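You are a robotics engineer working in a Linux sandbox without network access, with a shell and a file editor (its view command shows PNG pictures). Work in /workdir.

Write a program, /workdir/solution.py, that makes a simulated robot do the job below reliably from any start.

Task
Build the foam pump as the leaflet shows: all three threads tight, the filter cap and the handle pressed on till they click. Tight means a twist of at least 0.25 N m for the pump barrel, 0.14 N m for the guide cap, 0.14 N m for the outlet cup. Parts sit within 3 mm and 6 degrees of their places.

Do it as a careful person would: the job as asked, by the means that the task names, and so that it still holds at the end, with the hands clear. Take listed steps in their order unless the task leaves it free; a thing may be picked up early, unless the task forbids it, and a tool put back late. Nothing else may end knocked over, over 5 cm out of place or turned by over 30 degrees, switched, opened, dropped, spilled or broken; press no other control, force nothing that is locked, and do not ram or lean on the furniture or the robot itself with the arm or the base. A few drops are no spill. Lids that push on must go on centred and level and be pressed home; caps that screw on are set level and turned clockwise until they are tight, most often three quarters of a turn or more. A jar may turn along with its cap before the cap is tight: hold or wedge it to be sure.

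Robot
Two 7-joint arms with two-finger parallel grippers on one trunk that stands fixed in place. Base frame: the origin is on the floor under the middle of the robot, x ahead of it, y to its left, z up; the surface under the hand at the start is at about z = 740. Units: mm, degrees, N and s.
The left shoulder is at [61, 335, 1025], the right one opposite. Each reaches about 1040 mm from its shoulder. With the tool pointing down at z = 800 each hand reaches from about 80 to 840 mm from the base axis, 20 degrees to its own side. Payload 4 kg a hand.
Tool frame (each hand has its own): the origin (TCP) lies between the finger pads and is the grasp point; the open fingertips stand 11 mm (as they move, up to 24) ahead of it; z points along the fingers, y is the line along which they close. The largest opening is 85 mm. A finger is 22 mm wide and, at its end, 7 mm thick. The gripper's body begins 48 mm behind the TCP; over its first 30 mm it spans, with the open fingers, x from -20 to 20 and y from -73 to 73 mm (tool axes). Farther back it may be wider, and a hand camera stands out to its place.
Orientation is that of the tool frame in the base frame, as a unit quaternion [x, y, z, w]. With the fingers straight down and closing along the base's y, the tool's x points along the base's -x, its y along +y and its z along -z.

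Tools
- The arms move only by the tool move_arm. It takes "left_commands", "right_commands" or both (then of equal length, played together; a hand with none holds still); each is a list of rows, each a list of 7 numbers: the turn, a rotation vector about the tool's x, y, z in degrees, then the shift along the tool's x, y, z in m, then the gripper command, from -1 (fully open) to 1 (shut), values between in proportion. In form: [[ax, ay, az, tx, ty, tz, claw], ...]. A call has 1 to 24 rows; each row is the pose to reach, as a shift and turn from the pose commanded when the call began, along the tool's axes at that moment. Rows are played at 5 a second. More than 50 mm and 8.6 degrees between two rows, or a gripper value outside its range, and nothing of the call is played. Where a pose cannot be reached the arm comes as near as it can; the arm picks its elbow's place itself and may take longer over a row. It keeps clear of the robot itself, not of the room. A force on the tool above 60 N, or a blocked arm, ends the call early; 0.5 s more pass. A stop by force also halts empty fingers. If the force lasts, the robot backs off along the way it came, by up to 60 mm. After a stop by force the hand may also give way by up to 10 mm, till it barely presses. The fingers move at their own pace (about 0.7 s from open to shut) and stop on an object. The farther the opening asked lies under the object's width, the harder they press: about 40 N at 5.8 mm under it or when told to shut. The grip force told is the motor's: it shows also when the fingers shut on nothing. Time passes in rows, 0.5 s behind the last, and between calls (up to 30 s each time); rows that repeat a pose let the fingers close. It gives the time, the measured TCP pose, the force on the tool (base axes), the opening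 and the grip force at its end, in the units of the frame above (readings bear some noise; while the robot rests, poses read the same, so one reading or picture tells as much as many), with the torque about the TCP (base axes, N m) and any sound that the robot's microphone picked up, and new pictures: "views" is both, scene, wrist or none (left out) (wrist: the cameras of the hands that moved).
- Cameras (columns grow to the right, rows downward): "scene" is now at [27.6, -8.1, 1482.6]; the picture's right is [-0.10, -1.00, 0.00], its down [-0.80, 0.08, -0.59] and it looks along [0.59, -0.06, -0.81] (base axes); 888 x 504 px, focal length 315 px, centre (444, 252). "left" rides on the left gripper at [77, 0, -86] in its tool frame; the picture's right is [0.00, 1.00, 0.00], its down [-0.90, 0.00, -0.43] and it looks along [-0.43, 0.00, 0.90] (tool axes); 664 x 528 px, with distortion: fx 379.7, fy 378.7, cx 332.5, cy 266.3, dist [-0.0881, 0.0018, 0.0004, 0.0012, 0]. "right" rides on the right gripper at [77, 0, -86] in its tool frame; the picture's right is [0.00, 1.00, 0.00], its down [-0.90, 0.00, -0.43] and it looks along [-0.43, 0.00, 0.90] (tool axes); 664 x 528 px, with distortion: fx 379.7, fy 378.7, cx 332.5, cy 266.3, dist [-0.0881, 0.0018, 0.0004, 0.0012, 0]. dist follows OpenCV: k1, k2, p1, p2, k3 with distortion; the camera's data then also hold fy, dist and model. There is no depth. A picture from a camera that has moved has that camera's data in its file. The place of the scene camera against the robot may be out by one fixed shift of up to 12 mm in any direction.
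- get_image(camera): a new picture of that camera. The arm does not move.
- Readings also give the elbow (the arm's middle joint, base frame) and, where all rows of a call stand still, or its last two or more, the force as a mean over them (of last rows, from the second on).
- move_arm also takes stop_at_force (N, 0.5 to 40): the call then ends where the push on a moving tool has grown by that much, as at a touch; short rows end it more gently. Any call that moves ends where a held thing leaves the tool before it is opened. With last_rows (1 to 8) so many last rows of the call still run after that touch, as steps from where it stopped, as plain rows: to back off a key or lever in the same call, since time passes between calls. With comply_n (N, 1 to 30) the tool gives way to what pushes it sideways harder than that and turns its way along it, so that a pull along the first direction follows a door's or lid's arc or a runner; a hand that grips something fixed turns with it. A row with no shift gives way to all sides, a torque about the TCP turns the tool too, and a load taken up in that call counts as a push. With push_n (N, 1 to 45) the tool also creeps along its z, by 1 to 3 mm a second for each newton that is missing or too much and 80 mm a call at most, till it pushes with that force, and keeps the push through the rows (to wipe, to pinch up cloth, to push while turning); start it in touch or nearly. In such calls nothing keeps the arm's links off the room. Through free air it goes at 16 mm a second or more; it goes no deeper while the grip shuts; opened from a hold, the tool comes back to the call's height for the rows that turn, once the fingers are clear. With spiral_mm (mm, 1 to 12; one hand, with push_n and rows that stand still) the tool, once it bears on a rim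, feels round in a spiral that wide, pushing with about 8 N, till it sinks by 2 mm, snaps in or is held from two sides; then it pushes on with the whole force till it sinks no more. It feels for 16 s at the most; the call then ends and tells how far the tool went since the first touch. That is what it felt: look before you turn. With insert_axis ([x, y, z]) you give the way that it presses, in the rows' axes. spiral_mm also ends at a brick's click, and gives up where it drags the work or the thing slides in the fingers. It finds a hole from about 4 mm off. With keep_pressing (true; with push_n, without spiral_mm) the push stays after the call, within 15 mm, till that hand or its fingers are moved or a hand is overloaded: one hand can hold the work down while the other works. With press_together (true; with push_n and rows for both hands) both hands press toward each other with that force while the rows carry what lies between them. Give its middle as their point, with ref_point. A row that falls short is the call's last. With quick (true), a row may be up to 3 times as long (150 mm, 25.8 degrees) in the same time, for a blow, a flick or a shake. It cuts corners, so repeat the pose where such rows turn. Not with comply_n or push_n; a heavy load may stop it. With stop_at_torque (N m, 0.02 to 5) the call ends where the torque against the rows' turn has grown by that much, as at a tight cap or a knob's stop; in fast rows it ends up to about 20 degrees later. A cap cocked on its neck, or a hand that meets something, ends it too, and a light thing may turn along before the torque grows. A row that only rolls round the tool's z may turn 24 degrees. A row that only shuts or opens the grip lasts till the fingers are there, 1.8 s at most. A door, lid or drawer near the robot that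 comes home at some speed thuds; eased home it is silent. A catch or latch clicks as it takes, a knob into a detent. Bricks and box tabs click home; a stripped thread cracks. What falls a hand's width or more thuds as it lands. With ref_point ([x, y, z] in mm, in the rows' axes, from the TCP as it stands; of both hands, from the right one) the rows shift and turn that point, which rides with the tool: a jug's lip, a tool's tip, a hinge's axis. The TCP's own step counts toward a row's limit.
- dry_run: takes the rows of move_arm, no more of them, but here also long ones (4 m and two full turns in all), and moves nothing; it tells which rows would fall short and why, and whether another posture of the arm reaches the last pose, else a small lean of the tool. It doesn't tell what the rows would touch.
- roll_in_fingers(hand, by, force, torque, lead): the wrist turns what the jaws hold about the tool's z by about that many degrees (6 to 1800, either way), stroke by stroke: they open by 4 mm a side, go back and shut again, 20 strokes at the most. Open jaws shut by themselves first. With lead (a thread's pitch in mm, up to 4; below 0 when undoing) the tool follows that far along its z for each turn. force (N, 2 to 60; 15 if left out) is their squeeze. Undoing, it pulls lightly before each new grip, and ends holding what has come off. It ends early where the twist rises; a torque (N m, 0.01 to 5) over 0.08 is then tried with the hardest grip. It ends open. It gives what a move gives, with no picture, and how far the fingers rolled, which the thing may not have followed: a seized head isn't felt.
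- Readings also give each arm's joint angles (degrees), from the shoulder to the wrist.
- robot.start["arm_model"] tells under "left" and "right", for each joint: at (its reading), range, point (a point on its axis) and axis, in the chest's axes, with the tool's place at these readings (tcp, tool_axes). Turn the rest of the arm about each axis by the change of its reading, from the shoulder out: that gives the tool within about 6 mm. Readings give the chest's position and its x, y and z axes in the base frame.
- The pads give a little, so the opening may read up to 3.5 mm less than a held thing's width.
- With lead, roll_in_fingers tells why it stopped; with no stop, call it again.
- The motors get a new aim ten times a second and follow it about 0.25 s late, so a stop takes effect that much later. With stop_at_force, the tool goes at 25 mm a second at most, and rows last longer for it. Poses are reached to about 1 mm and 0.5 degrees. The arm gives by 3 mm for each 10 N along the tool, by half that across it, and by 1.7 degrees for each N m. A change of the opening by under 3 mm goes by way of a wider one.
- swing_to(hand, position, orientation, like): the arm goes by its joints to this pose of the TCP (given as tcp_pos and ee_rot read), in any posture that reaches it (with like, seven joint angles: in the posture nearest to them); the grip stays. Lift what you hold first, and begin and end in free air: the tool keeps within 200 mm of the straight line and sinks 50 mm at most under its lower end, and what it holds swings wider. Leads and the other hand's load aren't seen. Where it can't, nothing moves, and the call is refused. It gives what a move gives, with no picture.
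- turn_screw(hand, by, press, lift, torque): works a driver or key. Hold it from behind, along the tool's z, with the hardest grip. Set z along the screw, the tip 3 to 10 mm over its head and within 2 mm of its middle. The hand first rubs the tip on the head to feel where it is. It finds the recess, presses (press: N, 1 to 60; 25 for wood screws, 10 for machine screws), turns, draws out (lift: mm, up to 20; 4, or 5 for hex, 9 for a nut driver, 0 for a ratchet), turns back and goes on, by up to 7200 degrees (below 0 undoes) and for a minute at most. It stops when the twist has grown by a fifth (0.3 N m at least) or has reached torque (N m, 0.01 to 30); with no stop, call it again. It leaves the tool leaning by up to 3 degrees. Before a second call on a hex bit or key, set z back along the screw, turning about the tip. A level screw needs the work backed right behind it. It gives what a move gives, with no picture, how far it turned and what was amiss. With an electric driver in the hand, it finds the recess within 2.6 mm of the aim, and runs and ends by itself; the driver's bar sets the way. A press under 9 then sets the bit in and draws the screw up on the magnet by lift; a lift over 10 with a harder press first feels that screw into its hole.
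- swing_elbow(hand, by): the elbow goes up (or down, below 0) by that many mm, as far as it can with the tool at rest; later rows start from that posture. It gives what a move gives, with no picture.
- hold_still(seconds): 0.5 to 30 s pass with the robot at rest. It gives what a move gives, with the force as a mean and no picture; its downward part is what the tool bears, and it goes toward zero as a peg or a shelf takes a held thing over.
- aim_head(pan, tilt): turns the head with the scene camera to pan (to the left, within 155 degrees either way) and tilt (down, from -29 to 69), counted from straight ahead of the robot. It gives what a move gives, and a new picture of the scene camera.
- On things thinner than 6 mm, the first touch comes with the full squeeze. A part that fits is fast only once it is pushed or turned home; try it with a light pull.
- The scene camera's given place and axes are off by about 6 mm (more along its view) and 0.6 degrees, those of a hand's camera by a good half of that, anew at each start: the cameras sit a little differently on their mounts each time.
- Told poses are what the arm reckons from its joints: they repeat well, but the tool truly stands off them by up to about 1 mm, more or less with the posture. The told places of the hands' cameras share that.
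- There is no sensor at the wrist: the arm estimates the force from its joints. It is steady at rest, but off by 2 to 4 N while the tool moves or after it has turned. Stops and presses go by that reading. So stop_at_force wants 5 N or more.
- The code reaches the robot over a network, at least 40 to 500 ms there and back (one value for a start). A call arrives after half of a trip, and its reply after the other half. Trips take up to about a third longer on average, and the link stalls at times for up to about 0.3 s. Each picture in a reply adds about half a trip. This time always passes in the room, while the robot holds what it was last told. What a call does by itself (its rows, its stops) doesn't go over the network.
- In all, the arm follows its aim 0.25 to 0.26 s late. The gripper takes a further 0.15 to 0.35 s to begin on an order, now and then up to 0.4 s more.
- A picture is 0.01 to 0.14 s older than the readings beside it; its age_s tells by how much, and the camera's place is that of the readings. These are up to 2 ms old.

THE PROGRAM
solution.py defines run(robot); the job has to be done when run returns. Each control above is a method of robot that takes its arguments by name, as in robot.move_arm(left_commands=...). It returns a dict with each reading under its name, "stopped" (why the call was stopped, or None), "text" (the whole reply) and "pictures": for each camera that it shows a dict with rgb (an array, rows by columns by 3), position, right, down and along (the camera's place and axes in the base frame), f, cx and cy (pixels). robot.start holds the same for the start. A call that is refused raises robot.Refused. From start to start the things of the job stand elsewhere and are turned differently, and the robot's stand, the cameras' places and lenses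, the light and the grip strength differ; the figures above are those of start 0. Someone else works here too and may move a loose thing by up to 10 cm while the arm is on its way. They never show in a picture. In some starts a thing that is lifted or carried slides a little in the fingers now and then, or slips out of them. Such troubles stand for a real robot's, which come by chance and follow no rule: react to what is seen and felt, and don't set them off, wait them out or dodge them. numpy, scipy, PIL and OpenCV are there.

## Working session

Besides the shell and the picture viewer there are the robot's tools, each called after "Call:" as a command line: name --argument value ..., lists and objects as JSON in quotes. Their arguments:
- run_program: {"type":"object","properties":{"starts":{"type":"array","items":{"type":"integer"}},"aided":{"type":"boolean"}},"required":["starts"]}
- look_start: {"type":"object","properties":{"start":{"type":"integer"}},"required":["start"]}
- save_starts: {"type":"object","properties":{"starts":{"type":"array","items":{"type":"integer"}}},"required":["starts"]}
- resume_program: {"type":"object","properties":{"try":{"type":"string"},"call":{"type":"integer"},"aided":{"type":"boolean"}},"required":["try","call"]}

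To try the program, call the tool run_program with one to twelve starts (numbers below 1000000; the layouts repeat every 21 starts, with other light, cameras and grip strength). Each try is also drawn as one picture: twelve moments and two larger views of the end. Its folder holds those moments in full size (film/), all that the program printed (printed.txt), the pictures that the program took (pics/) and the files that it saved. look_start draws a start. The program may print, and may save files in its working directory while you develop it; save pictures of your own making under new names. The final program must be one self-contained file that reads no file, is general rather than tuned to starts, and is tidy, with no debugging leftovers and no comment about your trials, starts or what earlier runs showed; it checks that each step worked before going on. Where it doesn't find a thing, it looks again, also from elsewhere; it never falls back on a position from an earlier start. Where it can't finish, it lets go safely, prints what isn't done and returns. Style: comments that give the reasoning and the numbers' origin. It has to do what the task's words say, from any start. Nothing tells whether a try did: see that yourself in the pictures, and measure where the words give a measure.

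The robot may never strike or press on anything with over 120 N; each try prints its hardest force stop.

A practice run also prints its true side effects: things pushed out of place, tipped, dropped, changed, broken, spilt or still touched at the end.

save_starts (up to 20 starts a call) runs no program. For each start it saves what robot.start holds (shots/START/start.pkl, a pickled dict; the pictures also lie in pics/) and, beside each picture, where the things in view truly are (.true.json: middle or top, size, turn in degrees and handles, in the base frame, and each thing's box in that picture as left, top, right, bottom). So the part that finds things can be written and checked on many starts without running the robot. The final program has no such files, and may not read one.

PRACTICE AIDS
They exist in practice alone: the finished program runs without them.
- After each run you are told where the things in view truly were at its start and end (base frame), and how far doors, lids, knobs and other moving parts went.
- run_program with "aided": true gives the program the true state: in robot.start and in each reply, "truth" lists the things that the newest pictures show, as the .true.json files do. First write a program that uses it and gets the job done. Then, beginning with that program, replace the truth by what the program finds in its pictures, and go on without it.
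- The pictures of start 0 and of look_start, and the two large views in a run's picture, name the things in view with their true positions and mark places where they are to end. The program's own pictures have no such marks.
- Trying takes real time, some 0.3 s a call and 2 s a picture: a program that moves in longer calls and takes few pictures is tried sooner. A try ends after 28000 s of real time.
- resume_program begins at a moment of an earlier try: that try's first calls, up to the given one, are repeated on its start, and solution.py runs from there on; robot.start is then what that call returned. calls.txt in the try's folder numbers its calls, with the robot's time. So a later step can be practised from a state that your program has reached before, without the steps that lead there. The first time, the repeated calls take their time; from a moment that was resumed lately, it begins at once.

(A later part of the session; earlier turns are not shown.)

```bash
cd /workdir/dev; wc -l *.py; cat p1_shapes.py p2_parts.py
```

```text
    28 b1.py
    52 b2.py
    23 b3.py
    19 b4.py
    18 b5.py
    12 b6.py
    14 b7.py
    10 c1.py
    28 c2.py
    24 c3.py
    16 e1.py
    40 e2.py
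    53 e3.py
    38 e4.py
    19 e5.py
    18 g1.py
    32 g2.py
    27 g3.py
    28 g4.py
   130 hook.py
    12 lg.py
    29 lib0.py
    49 lib1.py
     9 mk.py
    14 mont.py
   239 p1_shapes.py
    92 p2_parts.py
   219 p3_vision.py
   110 p4_arm.py
   123 p5_bench.py
   135 p6_job.py
   135 p7_steps.py
    37 s1.py
    14 shots.py
    18 t1.py
    19 t2.py
    26 t3.py
    19 t4.py
    20 t5.py
    19 t_common.py
    53 v0.py
     7 x1.py
  2027 total
"""Build the foam pump in the order of its leaflet.

Every part is a turned shape, so it is found by its colour and then placed to a fraction of a
millimetre by laying its outline on the edges of a hand camera's picture. Each part is looked at
just before it is gripped, again in the fingers together with its seat, and once more when it is
in place. Units are mm, degrees and N; poses are 4 x 4 matrices in the base frame.
"""
import copy
import functools
import itertools

import cv2
import numpy as np
from scipy.ndimage import maximum_filter, maximum_filter1d
from scipy.spatial import ConvexHull
from scipy.spatial.transform import Rotation


class Trouble(Exception):
    """A step did not work; it may be tried again after a new look."""


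# ------------------------------------------------------------------------------------- poses

UP = np.array([0.0, 0.0, 1.0])
FINGERS_DOWN = np.diag([-1.0, 1.0, -1.0])


def pose(position=(0, 0, 0), rotation=np.eye(3)):
    matrix = np.eye(4)
    matrix[:3, :3], matrix[:3, 3] = rotation, position
    return matrix


def turn(yaw, tilt=0.0, lean=0.0):
    return Rotation.from_euler("ZYX", [yaw, tilt, lean], degrees=True).as_matrix()


def attitude(yaw, tilt=0.0, lean=0.0):
    """Tool axes. At yaw 0 the camera is on the robot's side; a tilt above 0 lifts the camera."""
    return turn(yaw, tilt, lean) @ FINGERS_DOWN


def nudge(six):
    """The pose made of a shift and a rotation vector."""
    return pose(six[:3], cv2.Rodrigues(np.radians(np.asarray(six[3:], float)))[0])


def shifted(matrix, by):
    return pose(matrix[:3, 3] + by, matrix[:3, :3])


def inverse(matrix):
    return np.linalg.inv(matrix)


def carry(matrix, points):
    return points @ matrix[:3, :3].T + matrix[:3, 3]


def length(vectors):
    return np.linalg.norm(vectors, axis=-1)


def unit(vectors):
    return vectors / (length(vectors)[..., None] + 1e-9)


def slant(matrix):
    """The angle between a thing's axis and the vertical."""
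    return np.degrees(np.arccos(np.clip(matrix[2, 2], -1, 1)))


def steps(reach, step):
    count = int(round(reach / step))
    return np.arange(-count, count + 1) * float(step)


# ------------------------------------------------------------------------------------ shapes

class Turned:
    """A body of revolution about z, given by the corners (radius, height) of its section."""
    CELL = 0.2

    def __init__(self, *section):
        self.section = np.array(section, float)
        self.radius, self.height = self.section.max(axis=0)
        # The section as a bitmap, a little shrunk so that a surface does not hide itself.
        cells = np.zeros((int(self.height / self.CELL) + 9, int(self.radius / self.CELL) + 9), np.uint8)
        cv2.fillPoly(cells, [np.round(self.section / self.CELL).astype(np.int32) + (0, 4)], 1)
        self.cells = cv2.erode(cells, np.ones((3, 3), np.uint8)).astype(bool)
        self.sides = list(zip(self.section, np.roll(self.section, -1, axis=0)))

    @staticmethod
    def circle(radius, height, spacing):
        angle = np.linspace(0, 2 * np.pi, max(8, int(2 * np.pi * radius / spacing)), endpoint=False)
        cos, sin = np.cos(angle), np.sin(angle)
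        return np.c_[radius * cos, radius * sin, height + 0 * cos], np.c_[-sin, cos, 0 * cos]

    def edges(self, eye, spacing):
        """Points and directions of the rims, and of the lines where the walls turn out of sight."""
        found = [self.circle(r, z, spacing) for r, z in self.section if r > 0]
        for (r0, z0), (r1, z1) in self.sides:
            if abs(z1 - z0) < 2 * spacing or min(r0, r1) == 0:
                continue
            cosine = (r0 + (r1 - r0) / (z1 - z0) * (eye[2] - z0)) / (np.hypot(*eye[:2]) + 1e-6)
            for sign in (-1, 1) if abs(cosine) < 1 else ():
                angle = np.arctan2(eye[1], eye[0]) + sign * np.arccos(cosine)
                a, b = (np.array([r * np.cos(angle), r * np.sin(angle), z]) for r, z in ((r0, z0), (r1, z1)))
                found.append(line(a, b, spacing))
        return tuple(np.vstack(column) for column in zip(*found))

    def skin(self, spacing):
        """Points spread over the surface."""
        rings = [line(np.r_[a, 0], np.r_[b, 0], spacing)[0] for a, b in self.sides if max(a[0], b[0]) > 0]
        return np.vstack([self.circle(r, z, spacing)[0] for r, z, _ in np.vstack(rings)])

    def hides(self, points, eye):
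        """Which points the body hides from the eye, by stepping along each line of sight."""
        sight = unit(eye - points)
        middle, reach = UP * self.height / 2, np.hypot(self.radius, self.height / 2)
        nearest = ((middle - points) * sight).sum(axis=1)
        near = (length(points + nearest[:, None] * sight - middle) < reach) & (nearest > -reach)
        along = np.maximum(nearest[near] - reach, 0.7)[:, None] + np.arange(0, 2 * reach, 0.9)
        walk = points[near, None] + along[..., None] * sight[near, None]
        rows = np.clip(walk[..., 2] / self.CELL + 4.5, 0, len(self.cells) - 1).astype(int)
        columns = np.minimum(np.hypot(walk[..., 0], walk[..., 1]) / self.CELL + 0.5, self.cells.shape[1] - 1)
        hidden = np.zeros(len(points), bool)
        hidden[near] = self.cells[rows, columns.astype(int)].any(axis=1)
        return hidden

    def gap(self, points):
        """Distance of the points from the surface; far off, from the enclosing cylinder."""
        flat = np.c_[np.hypot(points[:, 0], points[:, 1]), points[:, 2]]
        gaps = length(np.maximum(np.maximum(flat - (self.radius, self.height), -flat), 0))
        near = gaps < 30
        a, side = self.section, np.roll(self.section, -1, axis=0) - self.section
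        off = flat[near, None] - a
        share = np.clip((off * side).sum(axis=2) / (side * side).sum(axis=1), 0, 1)
        gaps[near] = length(off - share[..., None] * side).min(axis=1)
        return gaps

    def rests(self):
        """The poses in which it can lie on a level surface at height 0, upright first: one for
        each side of the section's convex hull that is long enough to carry it."""
        both = np.vstack([self.section, self.section * (-1, 1)])
        hull = ConvexHull(both)
        sides = [(np.degrees(np.arctan2(abs(r), -z)), -offset) for (r, z, offset), (i, j)
                 in zip(hull.equations, hull.simplices) if r > -1e-6 and length(both[i] - both[j]) > 8]
        return [pose(UP * height, turn(0, angle)) for angle, height in sorted(sides)]


class Ball(Turned):
    def __init__(self, radius):
        angle = np.linspace(0, np.pi, 13)
        super().__init__(*zip(np.round(radius * np.sin(angle), 3), radius - radius * np.cos(angle)))

    def edges(self, eye, spacing):
        sight = unit(eye - UP * self.radius)
        across = unit(np.cross(sight, [0.6, 0.8, 0.0]))
        axes = np.array([across, np.cross(sight, across), sight])
        points, directions = self.circle(self.radius, 0, spacing / 2)
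        return points @ axes + UP * self.radius, directions @ axes

    def rests(self):
        return [pose()]


class Block:
    """A box between two corners."""

    def __init__(self, low, high):
        self.low, self.high = np.minimum(low, high).astype(float), np.maximum(low, high).astype(float)

    def edges(self, eye, spacing):
        """The border of the top face."""
        (x0, y0, _), (x1, y1, z) = self.low, self.high
        corners = np.array([[x0, y0, z], [x1, y0, z], [x1, y1, z], [x0, y1, z]])
        found = [line(a, b, 2 * spacing) for a, b in zip(corners, np.roll(corners, -1, axis=0))]
        return tuple(np.vstack(column) for column in zip(*found))

    def skin(self, spacing):
        ticks = [np.linspace(a, b, 2 + int((b - a) / spacing)) for a, b in zip(self.low, self.high)]
        grid = np.stack(np.meshgrid(*ticks), axis=-1).reshape(-1, 3)
        return grid[((grid == self.low) | (grid == self.high)).any(axis=1)]

    def hides(self, points, eye):
        sight = unit(eye - points) + 1e-9
        a, b = (self.low + 0.2 - points) / sight, (self.high - 0.2 - points) / sight
        enter = np.maximum(np.minimum(a, b).max(axis=1), 0.7)
        return enter < np.minimum(np.maximum(a, b).min(axis=1), length(eye - points))

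    def gap(self, points):
        out = np.maximum(self.low - points, points - self.high)
        return length(np.maximum(out, 0)) + np.minimum(out.max(axis=1), 0)


def line(a, b, spacing):
    count = max(1, int(length(b - a) / spacing))
    return a + (np.arange(count)[:, None] + 0.5) / count * (b - a), np.tile(unit(b - a), (count, 1))


# A "solid" is a list of (shape, pose) pairs.

def placed(solid, matrix):
    return [(shape, matrix @ local) for shape, local in solid]


def gap(solid, points):
    """The least distance between the points and the solid."""
    return min((shape.gap(carry(inverse(at), points)).min() for shape, at in solid), default=np.inf)


def finger_tip(opening):
    """How far the fingertips stand ahead of the TCP: 11 mm when open, and they swing forward on
    links of 57.5 mm to 24 mm when shut."""
    return np.sqrt(57.5 ** 2 - (opening / 2 - 5.5) ** 2) - 33


def hand_solid(opening, whole=False):
    """The fingers in the tool frame; if whole, also the body, the wrist and the camera.
    Sizes are those of the robot's description, filled in from side views of the hand."""
    y, tip = opening / 2, finger_tip(opening)
    blocks = [Block((-20, -40, -80), (20, 40, -48))]
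    for s in (-1, 1):
        blocks += [Block((-11, s * y, tip - 38), (11, s * (y + 7.5), tip)),
                   Block((-7.5, s * (y + 7), tip - 38), (7.5, s * (y + 15), tip - 6)),
                   Block((-19, s * y, -60), (19, s * (y + 30), tip - 38)),
                   Block((-19, s * 20, -80), (19, s * 73, -40))]
    if whole:
        blocks += [Block((-42, -42, -330), (42, 42, -70)), Block((-62, -22, -135), (0, 22, -85)),
                   Block((58, -20, -120), (100, 20, -74)), Block((0, -50, -195), (75, 50, -145))]
    return [(block, pose()) for block in blocks]


@functools.lru_cache(maxsize=None)
def hand_cloud(opening):
    """Points over the whole hand, the closer the nearer to the fingertips."""
    return np.vstack([block.skin(6 if block.high[2] > 0 else 16) for block, _ in hand_solid(opening, whole=True)])


# ---------------------------------------------------------------------------------- the pump

class Kind:
    """A kind of part. Its section is measured from close pictures, its foot at height 0.

    width, grip: the diameter that the fingers hold, and the height of the hold's middle.
    depth: how far the fingertips should reach past that middle.
    """

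    def __init__(self, name, colour, width, grip, depth, shape, either_way=False):
        self.name, self.colour, self.width, self.grip, self.depth = name, colour, width, grip, depth
        self.shape, self.either_way = shape, either_way
        self.solid = [(shape, pose())]


MARBLE = Kind("marble", "blue", 16, 8, 6, Ball(8), either_way=True)
CAGE = Kind("valve cage", "white", 23.6, 13, 5.5, Turned(
    (9.3, 0), (11.2, 0), (11.8, 0.6), (11.8, 19.3), (2.7, 19.3), (2.7, 17), (9, 17)))
FILTER = Kind("air filter", "dark", 30, 19, 6, Turned(
    (0, 0), (14, 0), (15, 1), (15, 25), (14, 26), (0, 26)), either_way=True)
SEAL = Kind("barrel seal", "dark", 57, 2.5, 5.5, Turned(
    (22.5, 0), (28.5, 0), (28.5, 5), (22.5, 5)), either_way=True)
FILTER_CAP = Kind("filter cap", "green", 45, 19, 11, Turned(
    (19.8, 0), (22.5, 0), (22.5, 28.5), (21, 30), (0, 30), (0, 27), (19.8, 27)))
CUP = Kind("outlet cup", "blue", 41.2, 19, 11, Turned(
    (17.5, 0), (20.6, 0), (20.6, 27), (18.3, 31), (18.3, 47), (14.8, 47), (14.8, 29), (11.5, 29), (11.5, 31),
    (4.2, 31), (4.2, 27), (17.5, 27)))
BARREL = Kind("pump barrel", "red", 50.6, 85, 15, Turned(
    (23, 0), (27.7, 0), (27.7, 15), (25.3, 18), (25.3, 104.5), (22.5, 105)))
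PISTON = Kind("piston", "dark", 12, 105, 16, Turned(
    (0, 0), (21.5, 0), (21.5, 12), (6, 12), (6, 124), (5.2, 125), (0, 125)))
GUIDE_CAP = Kind("guide cap", "yellow", 58.2, 9, 7, Turned(
    (26, 0), (29, 0), (29, 16), (10.5, 16), (10.5, 21), (9.5, 22), (6.6, 22), (6.6, 13), (26, 13)))
BUFFER = Kind("rubber buffer", "orange", 27.5, 5.5, 4, Turned(
    (6.7, 0), (13.7, 0), (13.7, 9.5), (12.7, 10.5), (8, 10.5), (6.7, 9.2)), either_way=True)
HANDLE = Kind("pump handle", "white", 48, 18, 10, Turned(
    (6.5, 0), (12, 0), (12.5, 8), (24, 13), (24, 22.5), (21.5, 26.5), (0, 27), (0, 20), (6.5, 20)))

# The base: a plate with its three stations along x, seen from the robot AIR IN on the left.
PLATE_TOP = 16
INLET, MIDDLE, OUTLET = -78, 0, 78
PLATE = Block((-114.5, -54.7, 0), (114.5, 54.7, 14.4))  # to the middle of its rounded edge
STATIONS = {
    INLET: Turned((15.9, PLATE_TOP), (19.1, PLATE_TOP), (19.1, 32), (15.9, 32)),
    MIDDLE: Turned((0, PLATE_TOP), (30.2, PLATE_TOP), (30.2, 25.9), (21, 25.9), (20.6, 44), (12.8, 42.1),
                   (12.6, 37.3), (5.4, 37.3), (5.4, 32), (0, 32)),
    OUTLET: Turned((0, PLATE_TOP), (22.2, PLATE_TOP), (22.2, 32.1), (16.3, 32.1), (15.5, 45), (12.8, 43.1),
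                   (12.8, 38.4), (5.4, 38.4), (5.4, 34), (0, 34))}
BASE = [(PLATE, pose())] + [(shape, pose((x, 0, 0))) for x, shape in STATIONS.items()]

# The board has two rails across it; its frame is that of the seal that lies on them.
RAIL_TOP, BOARD_TOP = 18, 8
PLANK = Block((-39.5, -38, 0), (140.5, 38, BOARD_TOP))
BOARD = [(PLANK, pose())] + [(Block((x - 3, -30, 0), (x + 3, 30, RAIL_TOP)), pose()) for x in (-15, 15)]

# The leaflet leans back by 30 degrees on a prop; its frame is at the middle of its lower edge.
SHEET = [(Block((0, -210, -6), (305, 210, 0)), pose(rotation=turn(0, -60)))]
LEAFLET = SHEET + [(Block((60, -210, 0), (193, 210, 90)), pose())]


class Part:
    """A step of the leaflet, and where its part is. Heights count from the table.

    level: the part's foot when it is home. mouth: the top of what it goes into or over.
    rim: what the fingertips must stay above. twist: for a thread, the least torque asked for.
    """

    def __init__(self, kind, station, level, mouth, rim, twist=None, clicks=False):
        self.kind, self.station, self.level, self.mouth, self.rim = kind, station, level, mouth, rim
        self.twist, self.clicks = twist, clicks
        self.at, self.fitted, self.itself = None, False, self

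    def moved_to(self, at):
        """The same part as if it stood elsewhere."""
        other = copy.copy(self)
        other.at = at
        return other

    def seat(self, base):
        return base @ pose((self.station, 0, self.level))


def leaflet_steps():
    return [Part(MARBLE, MIDDLE, 35.2, 44, 44), Part(MARBLE, OUTLET, 36.3, 45, 45),
            Part(CAGE, MIDDLE, 37.3, 51.5, 44), Part(CAGE, OUTLET, 38.4, 52.5, 45),
            Part(FILTER, INLET, PLATE_TOP, 32, 32), Part(SEAL, MIDDLE, 26, 57, 26),
            Part(FILTER_CAP, INLET, PLATE_TOP, 42, PLATE_TOP, clicks=True), Part(CUP, OUTLET, 32, 58, 32, twist=0.14),
            Part(BARREL, MIDDLE, 31, 57, 31, twist=0.25), Part(PISTON, MIDDLE, 56.6, 136, 136),
            Part(GUIDE_CAP, MIDDLE, 123, 182, 0, twist=0.14), Part(BUFFER, MIDDLE, 145, 182, 139),
            Part(HANDLE, MIDDLE, 162, 182, 0, clicks=True)]
```

```bash
cd /workdir/dev; cat p3_vision.py
```

```text
# ---------------------------------------------------------------------------------- pictures

def told_pose(picture):
    u, _, vt = np.linalg.svd(np.array([picture["right"], picture["down"], picture["along"]]).T)
    return pose(picture["position"], u @ vt)


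class View:
    """One picture with its camera's pose. own: what rides with the camera and hides things."""

    def __init__(self, picture, camera, own=()):
        self.pose, self.own = camera, list(own)
        self.focal = np.array([picture["f"], picture.get("fy", picture["f"])])
        self.centre = np.array([picture["cx"], picture["cy"]])
        self.dist = np.array(picture.get("dist", np.zeros(5)), float)
        self.size = np.array(picture["rgb"].shape[1::-1])
        self.rgb = cv2.GaussianBlur(picture["rgb"].astype(np.float32), (0, 0), 0.7)
        self.slopes, self.colours = {}, {}

    @property
    def eye(self):
        return self.pose[:3, 3]

    def project(self, points):
        local = (points - self.eye) @ self.pose[:3, :3]
        depth = np.maximum(local[..., 2], 1.0)
        # Beyond 1.3 the lens polynomial would fold points back into the picture.
        x, y = np.clip(local[..., 0] / depth, -1.6, 1.6), np.clip(local[..., 1] / depth, -1.3, 1.3)
        k1, k2, p1, p2, k3 = self.dist
        rr = x * x + y * y
        scale = 1 + rr * (k1 + rr * (k2 + rr * k3))
        bent = [x * scale + 2 * p1 * x * y + p2 * (rr + 2 * x * x), y * scale + p1 * (rr + 2 * y * y) + 2 * p2 * x * y]
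        return np.stack(bent, axis=-1) * self.focal + self.centre

    def normals(self, points, directions):
        along = unit(self.project(points + 0.1 * directions) - self.project(points))
        return np.stack([along[..., 1], -along[..., 0]], axis=-1)

    def pixel_size(self, point):
        return length(point - self.eye) / self.focal[0]

    def sees(self, points, solid=()):
        pixels = self.project(points)
        seen = ((pixels > 3) & (pixels < self.size - 4)).all(axis=1)
        for shape, at in list(solid) + self.own:
            back = inverse(at)
            seen[seen] = ~shape.hides(carry(back, points[seen]), carry(back, self.eye))
        return seen

    def outline(self, solid, others=(), spacing=2.5):
        """The visible edge points of a solid and their directions; spacing is in pixels."""
        points, directions = [], []
        for shape, at in solid:
            local, along = shape.edges(carry(inverse(at), self.eye), spacing * self.pixel_size(at[:3, 3]))
            points.append(carry(at, local))
            directions.append(along @ at[:3, :3].T)
        points, directions = np.vstack(points), np.vstack(directions)
        seen = self.sees(points, list(solid) + list(others))
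        return points[seen], directions[seen]

    def colour(self, name, table):
        """For each pixel, from 0 to 1, whether it has this colour. The table's bright, bare wood
        (among the given points) stands in for white, which takes out the light and the camera's
        cast; white and dark things differ from its shadows only by standing out from their ground."""
        if not self.colours:
            wood = sample(self.rgb, self.project(table[self.sees(table)]))
            wood = wood[wood.sum(axis=1).argsort()][len(wood) // 2:len(wood) * 4 // 5]
            red, green, blue = np.moveaxis(np.log((self.rgb + 8) / (np.median(wood, axis=0) + 8)), 2, 0)
            warm, leafy = red - blue, green - (red + blue) / 2
            grey = self.rgb.mean(axis=2)
            window = 2 * int(12 * self.focal[0] / (self.eye[2] - table[0, 2])) + 1  # 100 mm, at a quarter of the size
            ground = cv2.resize(cv2.medianBlur(grey[::4, ::4].astype(np.uint8), window), grey.shape[::-1])
            light = np.log((grey + 8) / (ground + 8.0))
            plain = ramp(warm, -0.75, -0.55) * ramp(warm, 0.25, 0.1) * ramp(np.abs(leafy), 0.14, 0.08)
            self.colours = {"blue": ramp(warm, -0.3, -0.6) * ramp(leafy, 0.2, 0.1),
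                            "green": ramp(leafy, 0.04, 0.14) * ramp(warm, 0.05, -0.1),
                            "yellow": ramp(leafy, 0.04, 0.14) * ramp(warm, 0.1, 0.3),
                            "orange": ramp(warm, 0.32, 0.55) * ramp(np.abs(leafy), 0.2, 0.1),
                            "red": ramp(leafy, -0.1, -0.2) * ramp(warm, 0.1, 0.3),
                            "white": plain * ramp(light, 0.03, 0.15) * ramp(warm, 0.0, -0.08),
                            "dark": plain * ramp(light, -0.15, -0.4),
                            "slate": plain * ramp(warm, -0.05, -0.14) * ramp(red + green + blue, -0.3, -0.9)}
        return self.colours[name].astype(np.float32, copy=False)

    def edge(self, pixels, normals, blur=0):
        """Strength of an edge with these normals: the colour's slope across it less that along it,
        relative to the brightness there, so that an edge counts alike in sun and shade."""
        if blur not in self.slopes:
            rgb = cv2.GaussianBlur(self.rgb, (0, 0), blur) if blur else self.rgb
            level = cv2.GaussianBlur(rgb.mean(axis=2), (0, 0), 2 + blur)[..., None] + 25
            self.slopes[blur] = [cv2.Sobel(rgb, cv2.CV_32F, *order) * (1 + blur / 2) / (8 * level)
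                                 for order in ((1, 0), (0, 1))]
        gx, gy = (sample(slope, pixels) for slope in self.slopes[blur])
        nx, ny = normals[..., :1], normals[..., 1:]
        return np.maximum(length(gx * nx + gy * ny) - length(gx * ny - gy * nx), 0)

    def match(self, points, directions, width):
        """For each point the clearest edge within some widths (pixels) along its normal."""
        pixels, normals = self.project(points), self.normals(points, directions)
        offsets = steps(3 * width, 0.5)
        edge = self.edge(pixels[:, None] + offsets[:, None] * normals[:, None], normals[:, None])
        before, here, after = edge[:, :-2], edge[:, 1:-1], edge[:, 2:]
        peak = here * (here > before) * (here >= after)
        best = (peak / (peak + 0.03) * np.exp(-0.5 * (offsets[1:-1] / width) ** 2)).argmax(axis=1)
        at = np.arange(len(points)), best
        bend = np.minimum(before[at] - 2 * here[at] + after[at], -1e-9)
        offset = offsets[best + 1] + np.clip(0.25 * (before[at] - after[at]) / bend, -0.5, 0.5)
        # Grain gives slopes of about 0.005; twice that is taken for an edge.
        weight = np.where(peak[at] > 0.01, peak[at] / (peak[at] + 0.02), 0)
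        return pixels + offset[:, None] * normals, normals, weight


def ramp(value, zero, one):
    return np.clip((value - zero) / (one - zero), 0, 1)


def sample(image, pixels):
    flat = pixels.reshape(-1, 2).astype(np.float32)
    padded = np.vstack([flat, np.zeros((1024 - len(flat) % 1024, 2), np.float32)]).reshape(-1, 1024, 2)
    values = cv2.remap(image, padded, None, cv2.INTER_LINEAR)
    return values.reshape(-1, *image.shape[2:])[:len(flat)].reshape(pixels.shape[:-1] + image.shape[2:])


def solve(misfit, start, spread, weight, width):
    """Robust least squares: misfit(x) is in pixels, and x is drawn to 0 with the given spread."""
    x, free = np.array(start, float), np.flatnonzero(spread)
    prior = 1 / np.asarray(spread, float)[free] ** 2
    error = misfit(x)
    slope = np.array([(misfit(x + 0.01 * np.eye(len(x))[i]) - error) / 0.01 for i in free]).T
    for _ in range(4):
        trust = weight / (1 + (error / (0.6 * width)) ** 2)
        step = -np.linalg.solve(slope.T @ (trust[:, None] * slope) + np.diag(prior),
                                slope.T @ (trust * error) + prior * x[free])
        x[free] += step
        error = error + slope @ step
    return x, error


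def refine(views, solid, frame, spread, others=(), widths=(2.0, 1.4, 1.0)):
    """Lay a solid (given in frame) on the pictures' edges by moving the frame along and about its
    own axes, as far as spread allows. Returns the frame and the share of the outline that fits."""
    x = np.zeros(6)
    for width in widths:
        now, seen = frame @ nudge(x), []
        for view in views:
            points, directions = view.outline(placed(solid, now), others)
            if len(points) >= 12:
                seen.append((view, carry(inverse(now), points), *view.match(points, directions, width)))
        if not seen:
            return frame, 0.0

        def misfit(trial):
            return np.concatenate([((view.project(carry(frame @ nudge(trial), points)) - pixels) * normals).sum(axis=1)
                                   for view, points, pixels, normals, _ in seen])

        weight = np.concatenate([entry[-1] for entry in seen])
        x, error = solve(misfit, x, spread, weight, width)
    return frame @ nudge(x), float(np.mean((weight > 0) & (np.abs(error) < 0.9)))


def search(views, solid, frame, shifts, others=(), blur=0):
    """How well the outline meets edges (0 to 1) for each shift of the frame, in base axes."""
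    total, count = np.zeros(len(shifts)), 0
    for view in views:
        points, directions = view.outline(placed(solid, frame), others, spacing=4 + blur)
        if len(points) >= 8:
            edge = view.edge(view.project(points + shifts[:, None]), view.normals(points, directions), blur)
            total += (edge / (edge + 0.04)).sum(axis=1)
            count += len(points)
    return total / max(count, 20)


def grid(reach, step, first=(1, 0, 0), second=(0, 1, 0)):
    a, b = np.meshgrid(steps(reach, step), steps(reach, step))
    near = np.hypot(a, b) <= reach + step / 2
    return a[near][:, None] * np.array(first, float) + b[near][:, None] * np.array(second, float)


def best_frame(views, solid, frames, shifts, others=(), blur=0):
    """The best of the frames at its best shift, and its score."""
    scores = np.array([search(views, solid, frame, shifts, others, blur) for frame in frames])
    i, j = np.unravel_index(scores.argmax(), scores.shape)
    return shifted(frames[i], shifts[j]), scores[i, j]


# The sharp edges of an open finger in the tool frame, as they show in the hand's camera: two of
# the pad's inner face and four of its light flank.
FINGER_EDGES = np.array([
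    [(-11, 42.8, -20), (-11, 42.8, 6)], [(-7, 42.6, 10.8), (7, 42.6, 10.8)],
    [(10.5, 44, 8.65), (10.5, 48.5, 8.65)], [(10.5, 45, -25.8), (10.5, 49, -25.8)],
    [(10.5, 49.7, -22), (10.5, 49.7, 7)], [(10.5, 44.45, -22), (10.5, 44.45, 7)]])


def calibrate(pictures, told):
    """A hand camera sits some millimetres off its told place on the hand. Find the place that lays
    the open fingers on their edges, and the share of those edges that it fits."""
    lines = [line(*(edge * (1, side, 1)), 0.7) for edge in FINGER_EDGES for side in (-1, 1)]
    points, directions = (np.vstack(column) for column in zip(*lines))
    views = [View(picture, told) for picture in pictures]
    lens = views[0]
    # In the camera's axes: across, down, and along the view, where it is off the most.
    shifts = np.array(list(itertools.product(steps(11, 0.7), steps(11, 0.7), steps(18, 1.5))))
    pixels = lens.project(points[::4] - (shifts @ told[:3, :3].T)[:, None])
    edges = [view.edge(pixels, lens.normals(points[::4], directions[::4]), blur=1.5) for view in views]
    x = np.r_[shifts[sum((edge / (edge + 0.06)).mean(axis=1) for edge in edges).argmax()], 0, 0, 0]
    for width in (2.5, 1.5, 1.0):
        for view in views:
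            view.pose = told @ nudge(x)
        pixels, normals, weight = map(np.concatenate, zip(*(view.match(points, directions, width) for view in views)))

        def misfit(trial):
            lens.pose = told @ nudge(trial)
            return ((np.tile(lens.project(points), (len(views), 1)) - pixels) * normals).sum(axis=1)

        # Points on one straight edge share their error, so each counts for little.
        x, error = solve(misfit, x, [5, 5, 5, 0.25, 0.25, 0.25], 0.1 * weight, width)
    return told @ nudge(x), float(np.mean((weight > 0) & (np.abs(error) < 0.9)))
```

```bash
cd /workdir/dev; cat p4_arm.py p5_bench.py
```

```text
# -------------------------------------------------------------------------------------- arms

OPEN = 85.0
WRIST = 310  # from the TCP back to the wrist's centre, by the arm's model
REACH = 722  # upper arm and forearm add up to 735; the rest keeps the elbow bent


class Arm:
    """One arm: its readings, what it can reach, and its moves between poses of the base frame."""

    def __init__(self, robot, name):
        self.robot, self.name, self.side = robot, name, 1 if name == "left" else -1
        self.shoulder = robot.start["chest position"] + np.array([61.0, 335.0 * self.side, 0.0])
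        self.read(robot.start)
        self.aim, self.opening, self.held, self.hold = self.at, OPEN, None, None
        self.camera = inverse(self.at) @ told_pose(robot.start["pictures"][name])

    def read(self, reply):
        self.reply = reply
        self.at = pose(reply[self.name + "_tcp_pos"], Rotation.from_quat(reply[self.name + "_ee_rot"]).as_matrix())
        self.width = reply[self.name + "_grip_width"]
        return reply

    def bearing(self, point):
        x, y, _ = point - self.shoulder
        return np.degrees(np.arctan2(y, x))

    def angles(self, tool):
        """Yaw, tilt and lean, the yaw counted on the side to which this wrist is free to turn."""
        yaw, tilt, lean = Rotation.from_matrix(tool[:3, :3] @ FINGERS_DOWN).as_euler("ZYX", degrees=True)
        return np.array([self.side * ((self.side * yaw + 60) % 360 - 60), tilt, lean])

    def stretch(self, tool):
        return length(tool[:3, 3] - WRIST * tool[:3, 2] - self.shoulder)

    def reaches(self, tool):
        """The last joint is at its limit with the camera on the shoulder's side, so the yaw keeps
        15 degrees off that. A wrist within 330 mm of the shoulder would fold the arm up."""
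        yaw = self.angles(tool)[0]
        turned = self.side * (yaw - self.bearing(tool[:3, 3] - WRIST * tool[:3, 2]))
        return 330 < self.stretch(tool) <= REACH + 0.1 and 15 <= turned <= 300 and self.side * yaw < 285

    def within_reach(self, tool):
        """The pose, drawn level towards the shoulder as far as need be."""
        x, y, z = tool[:3, 3] - WRIST * tool[:3, 2] - self.shoulder
        excess = np.hypot(x, y) - np.sqrt(max(REACH ** 2 - z ** 2, 0))
        return shifted(tool, -max(excess, 0) * unit(np.array([x, y, 0.0])))

    def between(self, start, end):
        """Poses from start to end, a row apart: 44 mm and 7.5 degrees keep under the rows' limits."""
        first, last = self.angles(start), self.angles(end)
        count = 1 + int(max(length(end[:3, 3] - start[:3, 3]) / 44, length(last - first) / 7.5))
        return [pose(start[:3, 3] + t * (end[:3, 3] - start[:3, 3]), attitude(*(first + t * (last - first))))
                for t in np.arange(1, count + 1) / count]

    def play(self, poses, **options):
        """Run through the poses, 24 to a call. False if the arm was stopped or fell short."""
        claw = float(np.clip(1 - 2 * self.opening / OPEN, -1, 1))
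        for first in range(0, len(poses), 24):
            moves = [inverse(self.aim) @ tool for tool in poses[first:first + 24]]
            rows = [[*Rotation.from_matrix(move[:3, :3]).as_rotvec(degrees=True), *move[:3, 3] / 1000, claw]
                    for move in moves]
            self.read(self.robot.move_arm(**{self.name + "_commands": np.array(rows).tolist()}, **options))
            whole = not self.reply["stopped"] and not any("out of reach" in key for key in self.reply)
            self.aim = poses[first:first + 24][-1] if whole and "push_n" not in options else self.at
            if not whole:
                return False
        return True

    def go(self, tool, **options):
        return self.play(self.between(self.aim, tool), **options)

    def glide(self, poses, **options):
        """Move through free air and come to rest. Rows count from the pose last commanded, which
        is not told; the reading scatters round it by 0.3 mm, so the reckoning moves halfway to it."""
        if not self.play(poses + poses[-1:], **options):
            raise Trouble(f"the {self.name} arm did not get there: {self.reply['stopped'] or 'out of reach'}")
        off = inverse(self.aim) @ self.at
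        share = 0.5 if length(off[:3, 3]) < 1.3 else 0.9
        self.aim = self.aim @ nudge(share * np.r_[off[:3, 3], Rotation.from_matrix(off[:3, :3]).as_rotvec(degrees=True)])

    def settle(self, tool):
        """Go to a pose as exactly as the joints allow: they do not follow steps under 0.5 mm."""
        for _ in range(3):
            self.glide(self.between(self.aim, tool))
            if length((self.at - tool)[:3, 3] / (0.6, 0.6, 1.2)) < 1:
                return

    def swing(self, tool):
        """Go by the joints to the usual posture, elbow up and out, whichever way the wrist is wound."""
        self.read(self.robot.swing_to(hand=self.name, position=tool[:3, 3].tolist(), like=[-15, 10, -35, 83, 6, 90, 150],
                                      orientation=Rotation.from_matrix(tool[:3, :3]).as_quat().tolist()))
        self.aim = self.at

    def grip(self, opening):
        self.opening = opening
        self.play([self.aim])

    def look(self):
        """A picture with the readings of the same moment."""
        self.glide([self.aim], views="wrist")
        return View(self.reply["pictures"][self.name], self.at @ self.camera, placed(hand_solid(self.width), self.at))

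    def cloud(self):
        """Points over the hand and what it holds, in the tool frame."""
        if self.held is None:
            return hand_cloud(round(self.opening))
        return np.vstack([hand_cloud(round(self.held.kind.width)), carry(self.hold, self.held.kind.shape.skin(10))])


# --------------------------------------------------------------------------------- the bench

def level_frame(at):
    """An upright frame at a thing's foot, its x towards where the thing leans."""
    return pose(at[:3, 3], turn(np.degrees(np.arctan2(at[1, 2], at[0, 2]))))


class Bench:
    """What is known of the things on the table, and the hands' ways over them."""

    def __init__(self, robot):
        self.robot, self.arms = robot, [Arm(robot, "left"), Arm(robot, "right")]
        self.parts = leaflet_steps()
        self.table, self.base, self.board, self.leaflet = 740.0, None, None, []
        self.parked = set()

    def pump(self):
        """The base with all that is fitted to it."""
        return placed(BASE, self.base) + [(part.kind.shape, part.at) for part in self.parts if part.fitted]

    def obstacles(self, but=None):
        fixtures = [placed(solid, at) for solid, at in ((BASE, self.base), (BOARD, self.board)) if at is not None]
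        parts = [(part.kind.shape, part.at) for part in self.parts
                 if part.at is not None and part is not getattr(but, "itself", None)]
        return sum(fixtures, []) + parts + self.leaflet

    def floor(self, points):
        """The height of the surface under each point."""
        heights = np.full(len(points), self.table)
        for block, at, top in ((PLATE, self.base, PLATE_TOP), (PLANK, self.board, BOARD_TOP)):
            if at is not None:
                heights[block.gap(carry(inverse(at), points) * (1, 1, 0)) <= 0] += top
        return heights

    def travel(self, arm, tool):
        """Up, across and down. Across, the hand and its load stay above the tallest part wherever
        that may have been put meanwhile, and 20 mm off all that is known."""
        for other in self.arms:
            if other is not arm and other not in self.parked:
                self.park(other)
        self.parked.discard(arm)
        cloud, obstacles = arm.cloud(), self.obstacles(arm.held)
        near = length(tool[:2, 3] - arm.aim[:2, 3]) < 45 and length(arm.angles(tool) - arm.angles(arm.aim)) < 20
        for height in np.arange(0 if near else PISTON.shape.height + 20, 330, 20):
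            ends = [arm.within_reach(shifted(end, UP * max(self.table + height - carry(end, cloud)[:, 2].min(), 0)))
                    for end in (arm.aim, tool)]
            across = [arm.within_reach(waypoint) for waypoint in arm.between(*ends)]
            if gap(obstacles, np.vstack([carry(waypoint, cloud) for waypoint in across])) > (7 if near else 20):
                break
        # The arm runs a row behind, so each corner is repeated or it would be cut.
        up = arm.between(arm.aim, ends[0]) + [ends[0]] if length(ends[0][:3, 3] - arm.aim[:3, 3]) > 1 else []
        down = [ends[1]] + arm.between(ends[1], tool) if length(ends[1][:3, 3] - tool[:3, 3]) > 1 else []
        arm.glide(up + across + down)

    def park(self, arm):
        """High up at the near corner of the table, out of the other arm's way."""
        others = set(self.parked)
        self.parked = set(self.arms)
        self.travel(arm, pose((380, 520 * arm.side, self.table + 360), attitude(50 * arm.side)))
        self.parked = others | {arm}

    def measure(self, part, view, reach=9):
        """Place a part that lies within reach of where it is thought to be. False if it is not there."""
        frame, others = level_frame(part.at), self.obstacles(part)
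        solid = placed(part.kind.solid, inverse(frame) @ part.at)
        lying = 6 < slant(part.at) < 174
        frames = [frame @ pose(rotation=turn(yaw)) for yaw in (steps(12, 3) if lying else [0])]
        frame, _ = best_frame([view], solid, frames, grid(reach, 0.8), others)
        frame, fit = refine([view], solid, frame, [2, 2, 0, 0, 0, 3 * lying], others)
        at = frame @ solid[0][1]
        note("measure", part.kind.name, at[:3, 3] - part.at[:3, 3], fit=fit, view=view, solid=placed(solid, frame), others=others)
        if fit < 0.3:
            return False
        part.at = at
        return True

    def measure_base(self, view, others, reach=8, height=0.0):
        """Place the base, and with it all that is fitted."""
        solid = placed(self.pump(), inverse(self.base))
        frames = [self.base @ pose(rotation=turn(yaw)) for yaw in steps(3, 1.5)]
        frame, _ = best_frame([view], solid, frames, grid(reach, 1), others)
        frame, fit = refine([view], solid, frame, [2, 2, height, 0, 0, 1.5], others)
        note("base", frame[:3, 3] - self.base[:3, 3], fit=fit, view=view, solid=placed(solid, frame), others=others)
        if fit < 0.3:
            return False
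        self.move_base(frame)
        return True

    def move_base(self, frame):
        for part in self.parts:
            if part.fitted:
                part.at = frame @ inverse(self.base) @ part.at
        self.base = frame

    def spots(self, step):
        """A grid over all of the table that the arms can reach."""
        x, y = np.meshgrid(np.arange(240, 1000, step), np.arange(-660, 661, step), indexing="ij")
        return np.stack([x, y, np.full(x.shape, self.table)], axis=-1).astype(float)

    def sight(self, views, solid, colour, ways, others, skin=None, step=4):
        """Look for a solid that may lie in any of these ways. Where its colour fills its shape, its
        outline is tried; the result is a list of (score, pose), the best first."""
        spots = self.spots(step)
        flat = spots.reshape(-1, 3)
        flat[:, 2] = self.floor(flat)
        skin = np.vstack([carry(at, shape.skin(3)) for shape, at in solid]) if skin is None else skin
        skin = skin[np.linspace(0, len(skin) - 1, 23).astype(int)]
        bare = self.spots(20).reshape(-1, 3)
        seen = [view.sees(flat + 8 * UP, others) for view in views]
        found = []
        for way in ways:
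            share = np.zeros(len(flat))
            for view, visible in zip(views, seen):
                pixels = view.project(flat[visible, None] + carry(way, skin))
                share[visible] += sample(view.colour(colour, bare), pixels).mean(axis=1)
            share = cv2.GaussianBlur((share / np.maximum(sum(seen), 1)).reshape(spots.shape[:2]), (0, 0), 0.7)
            peaks = np.flatnonzero((share == maximum_filter(share, 3)) & (share > 0.1) & (sum(seen).reshape(share.shape) > 0))
            for i in peaks[np.argsort(-share.flat[peaks])][:max(4, 50 // len(ways))]:
                frame, score = best_frame(views, solid, [shifted(way, flat[i])], grid(2.5 * step, 1.2), others)
                found.append((score * min(share.flat[i] / 0.4, 1), frame))
        return sorted(found, key=lambda entry: -entry[0])
```

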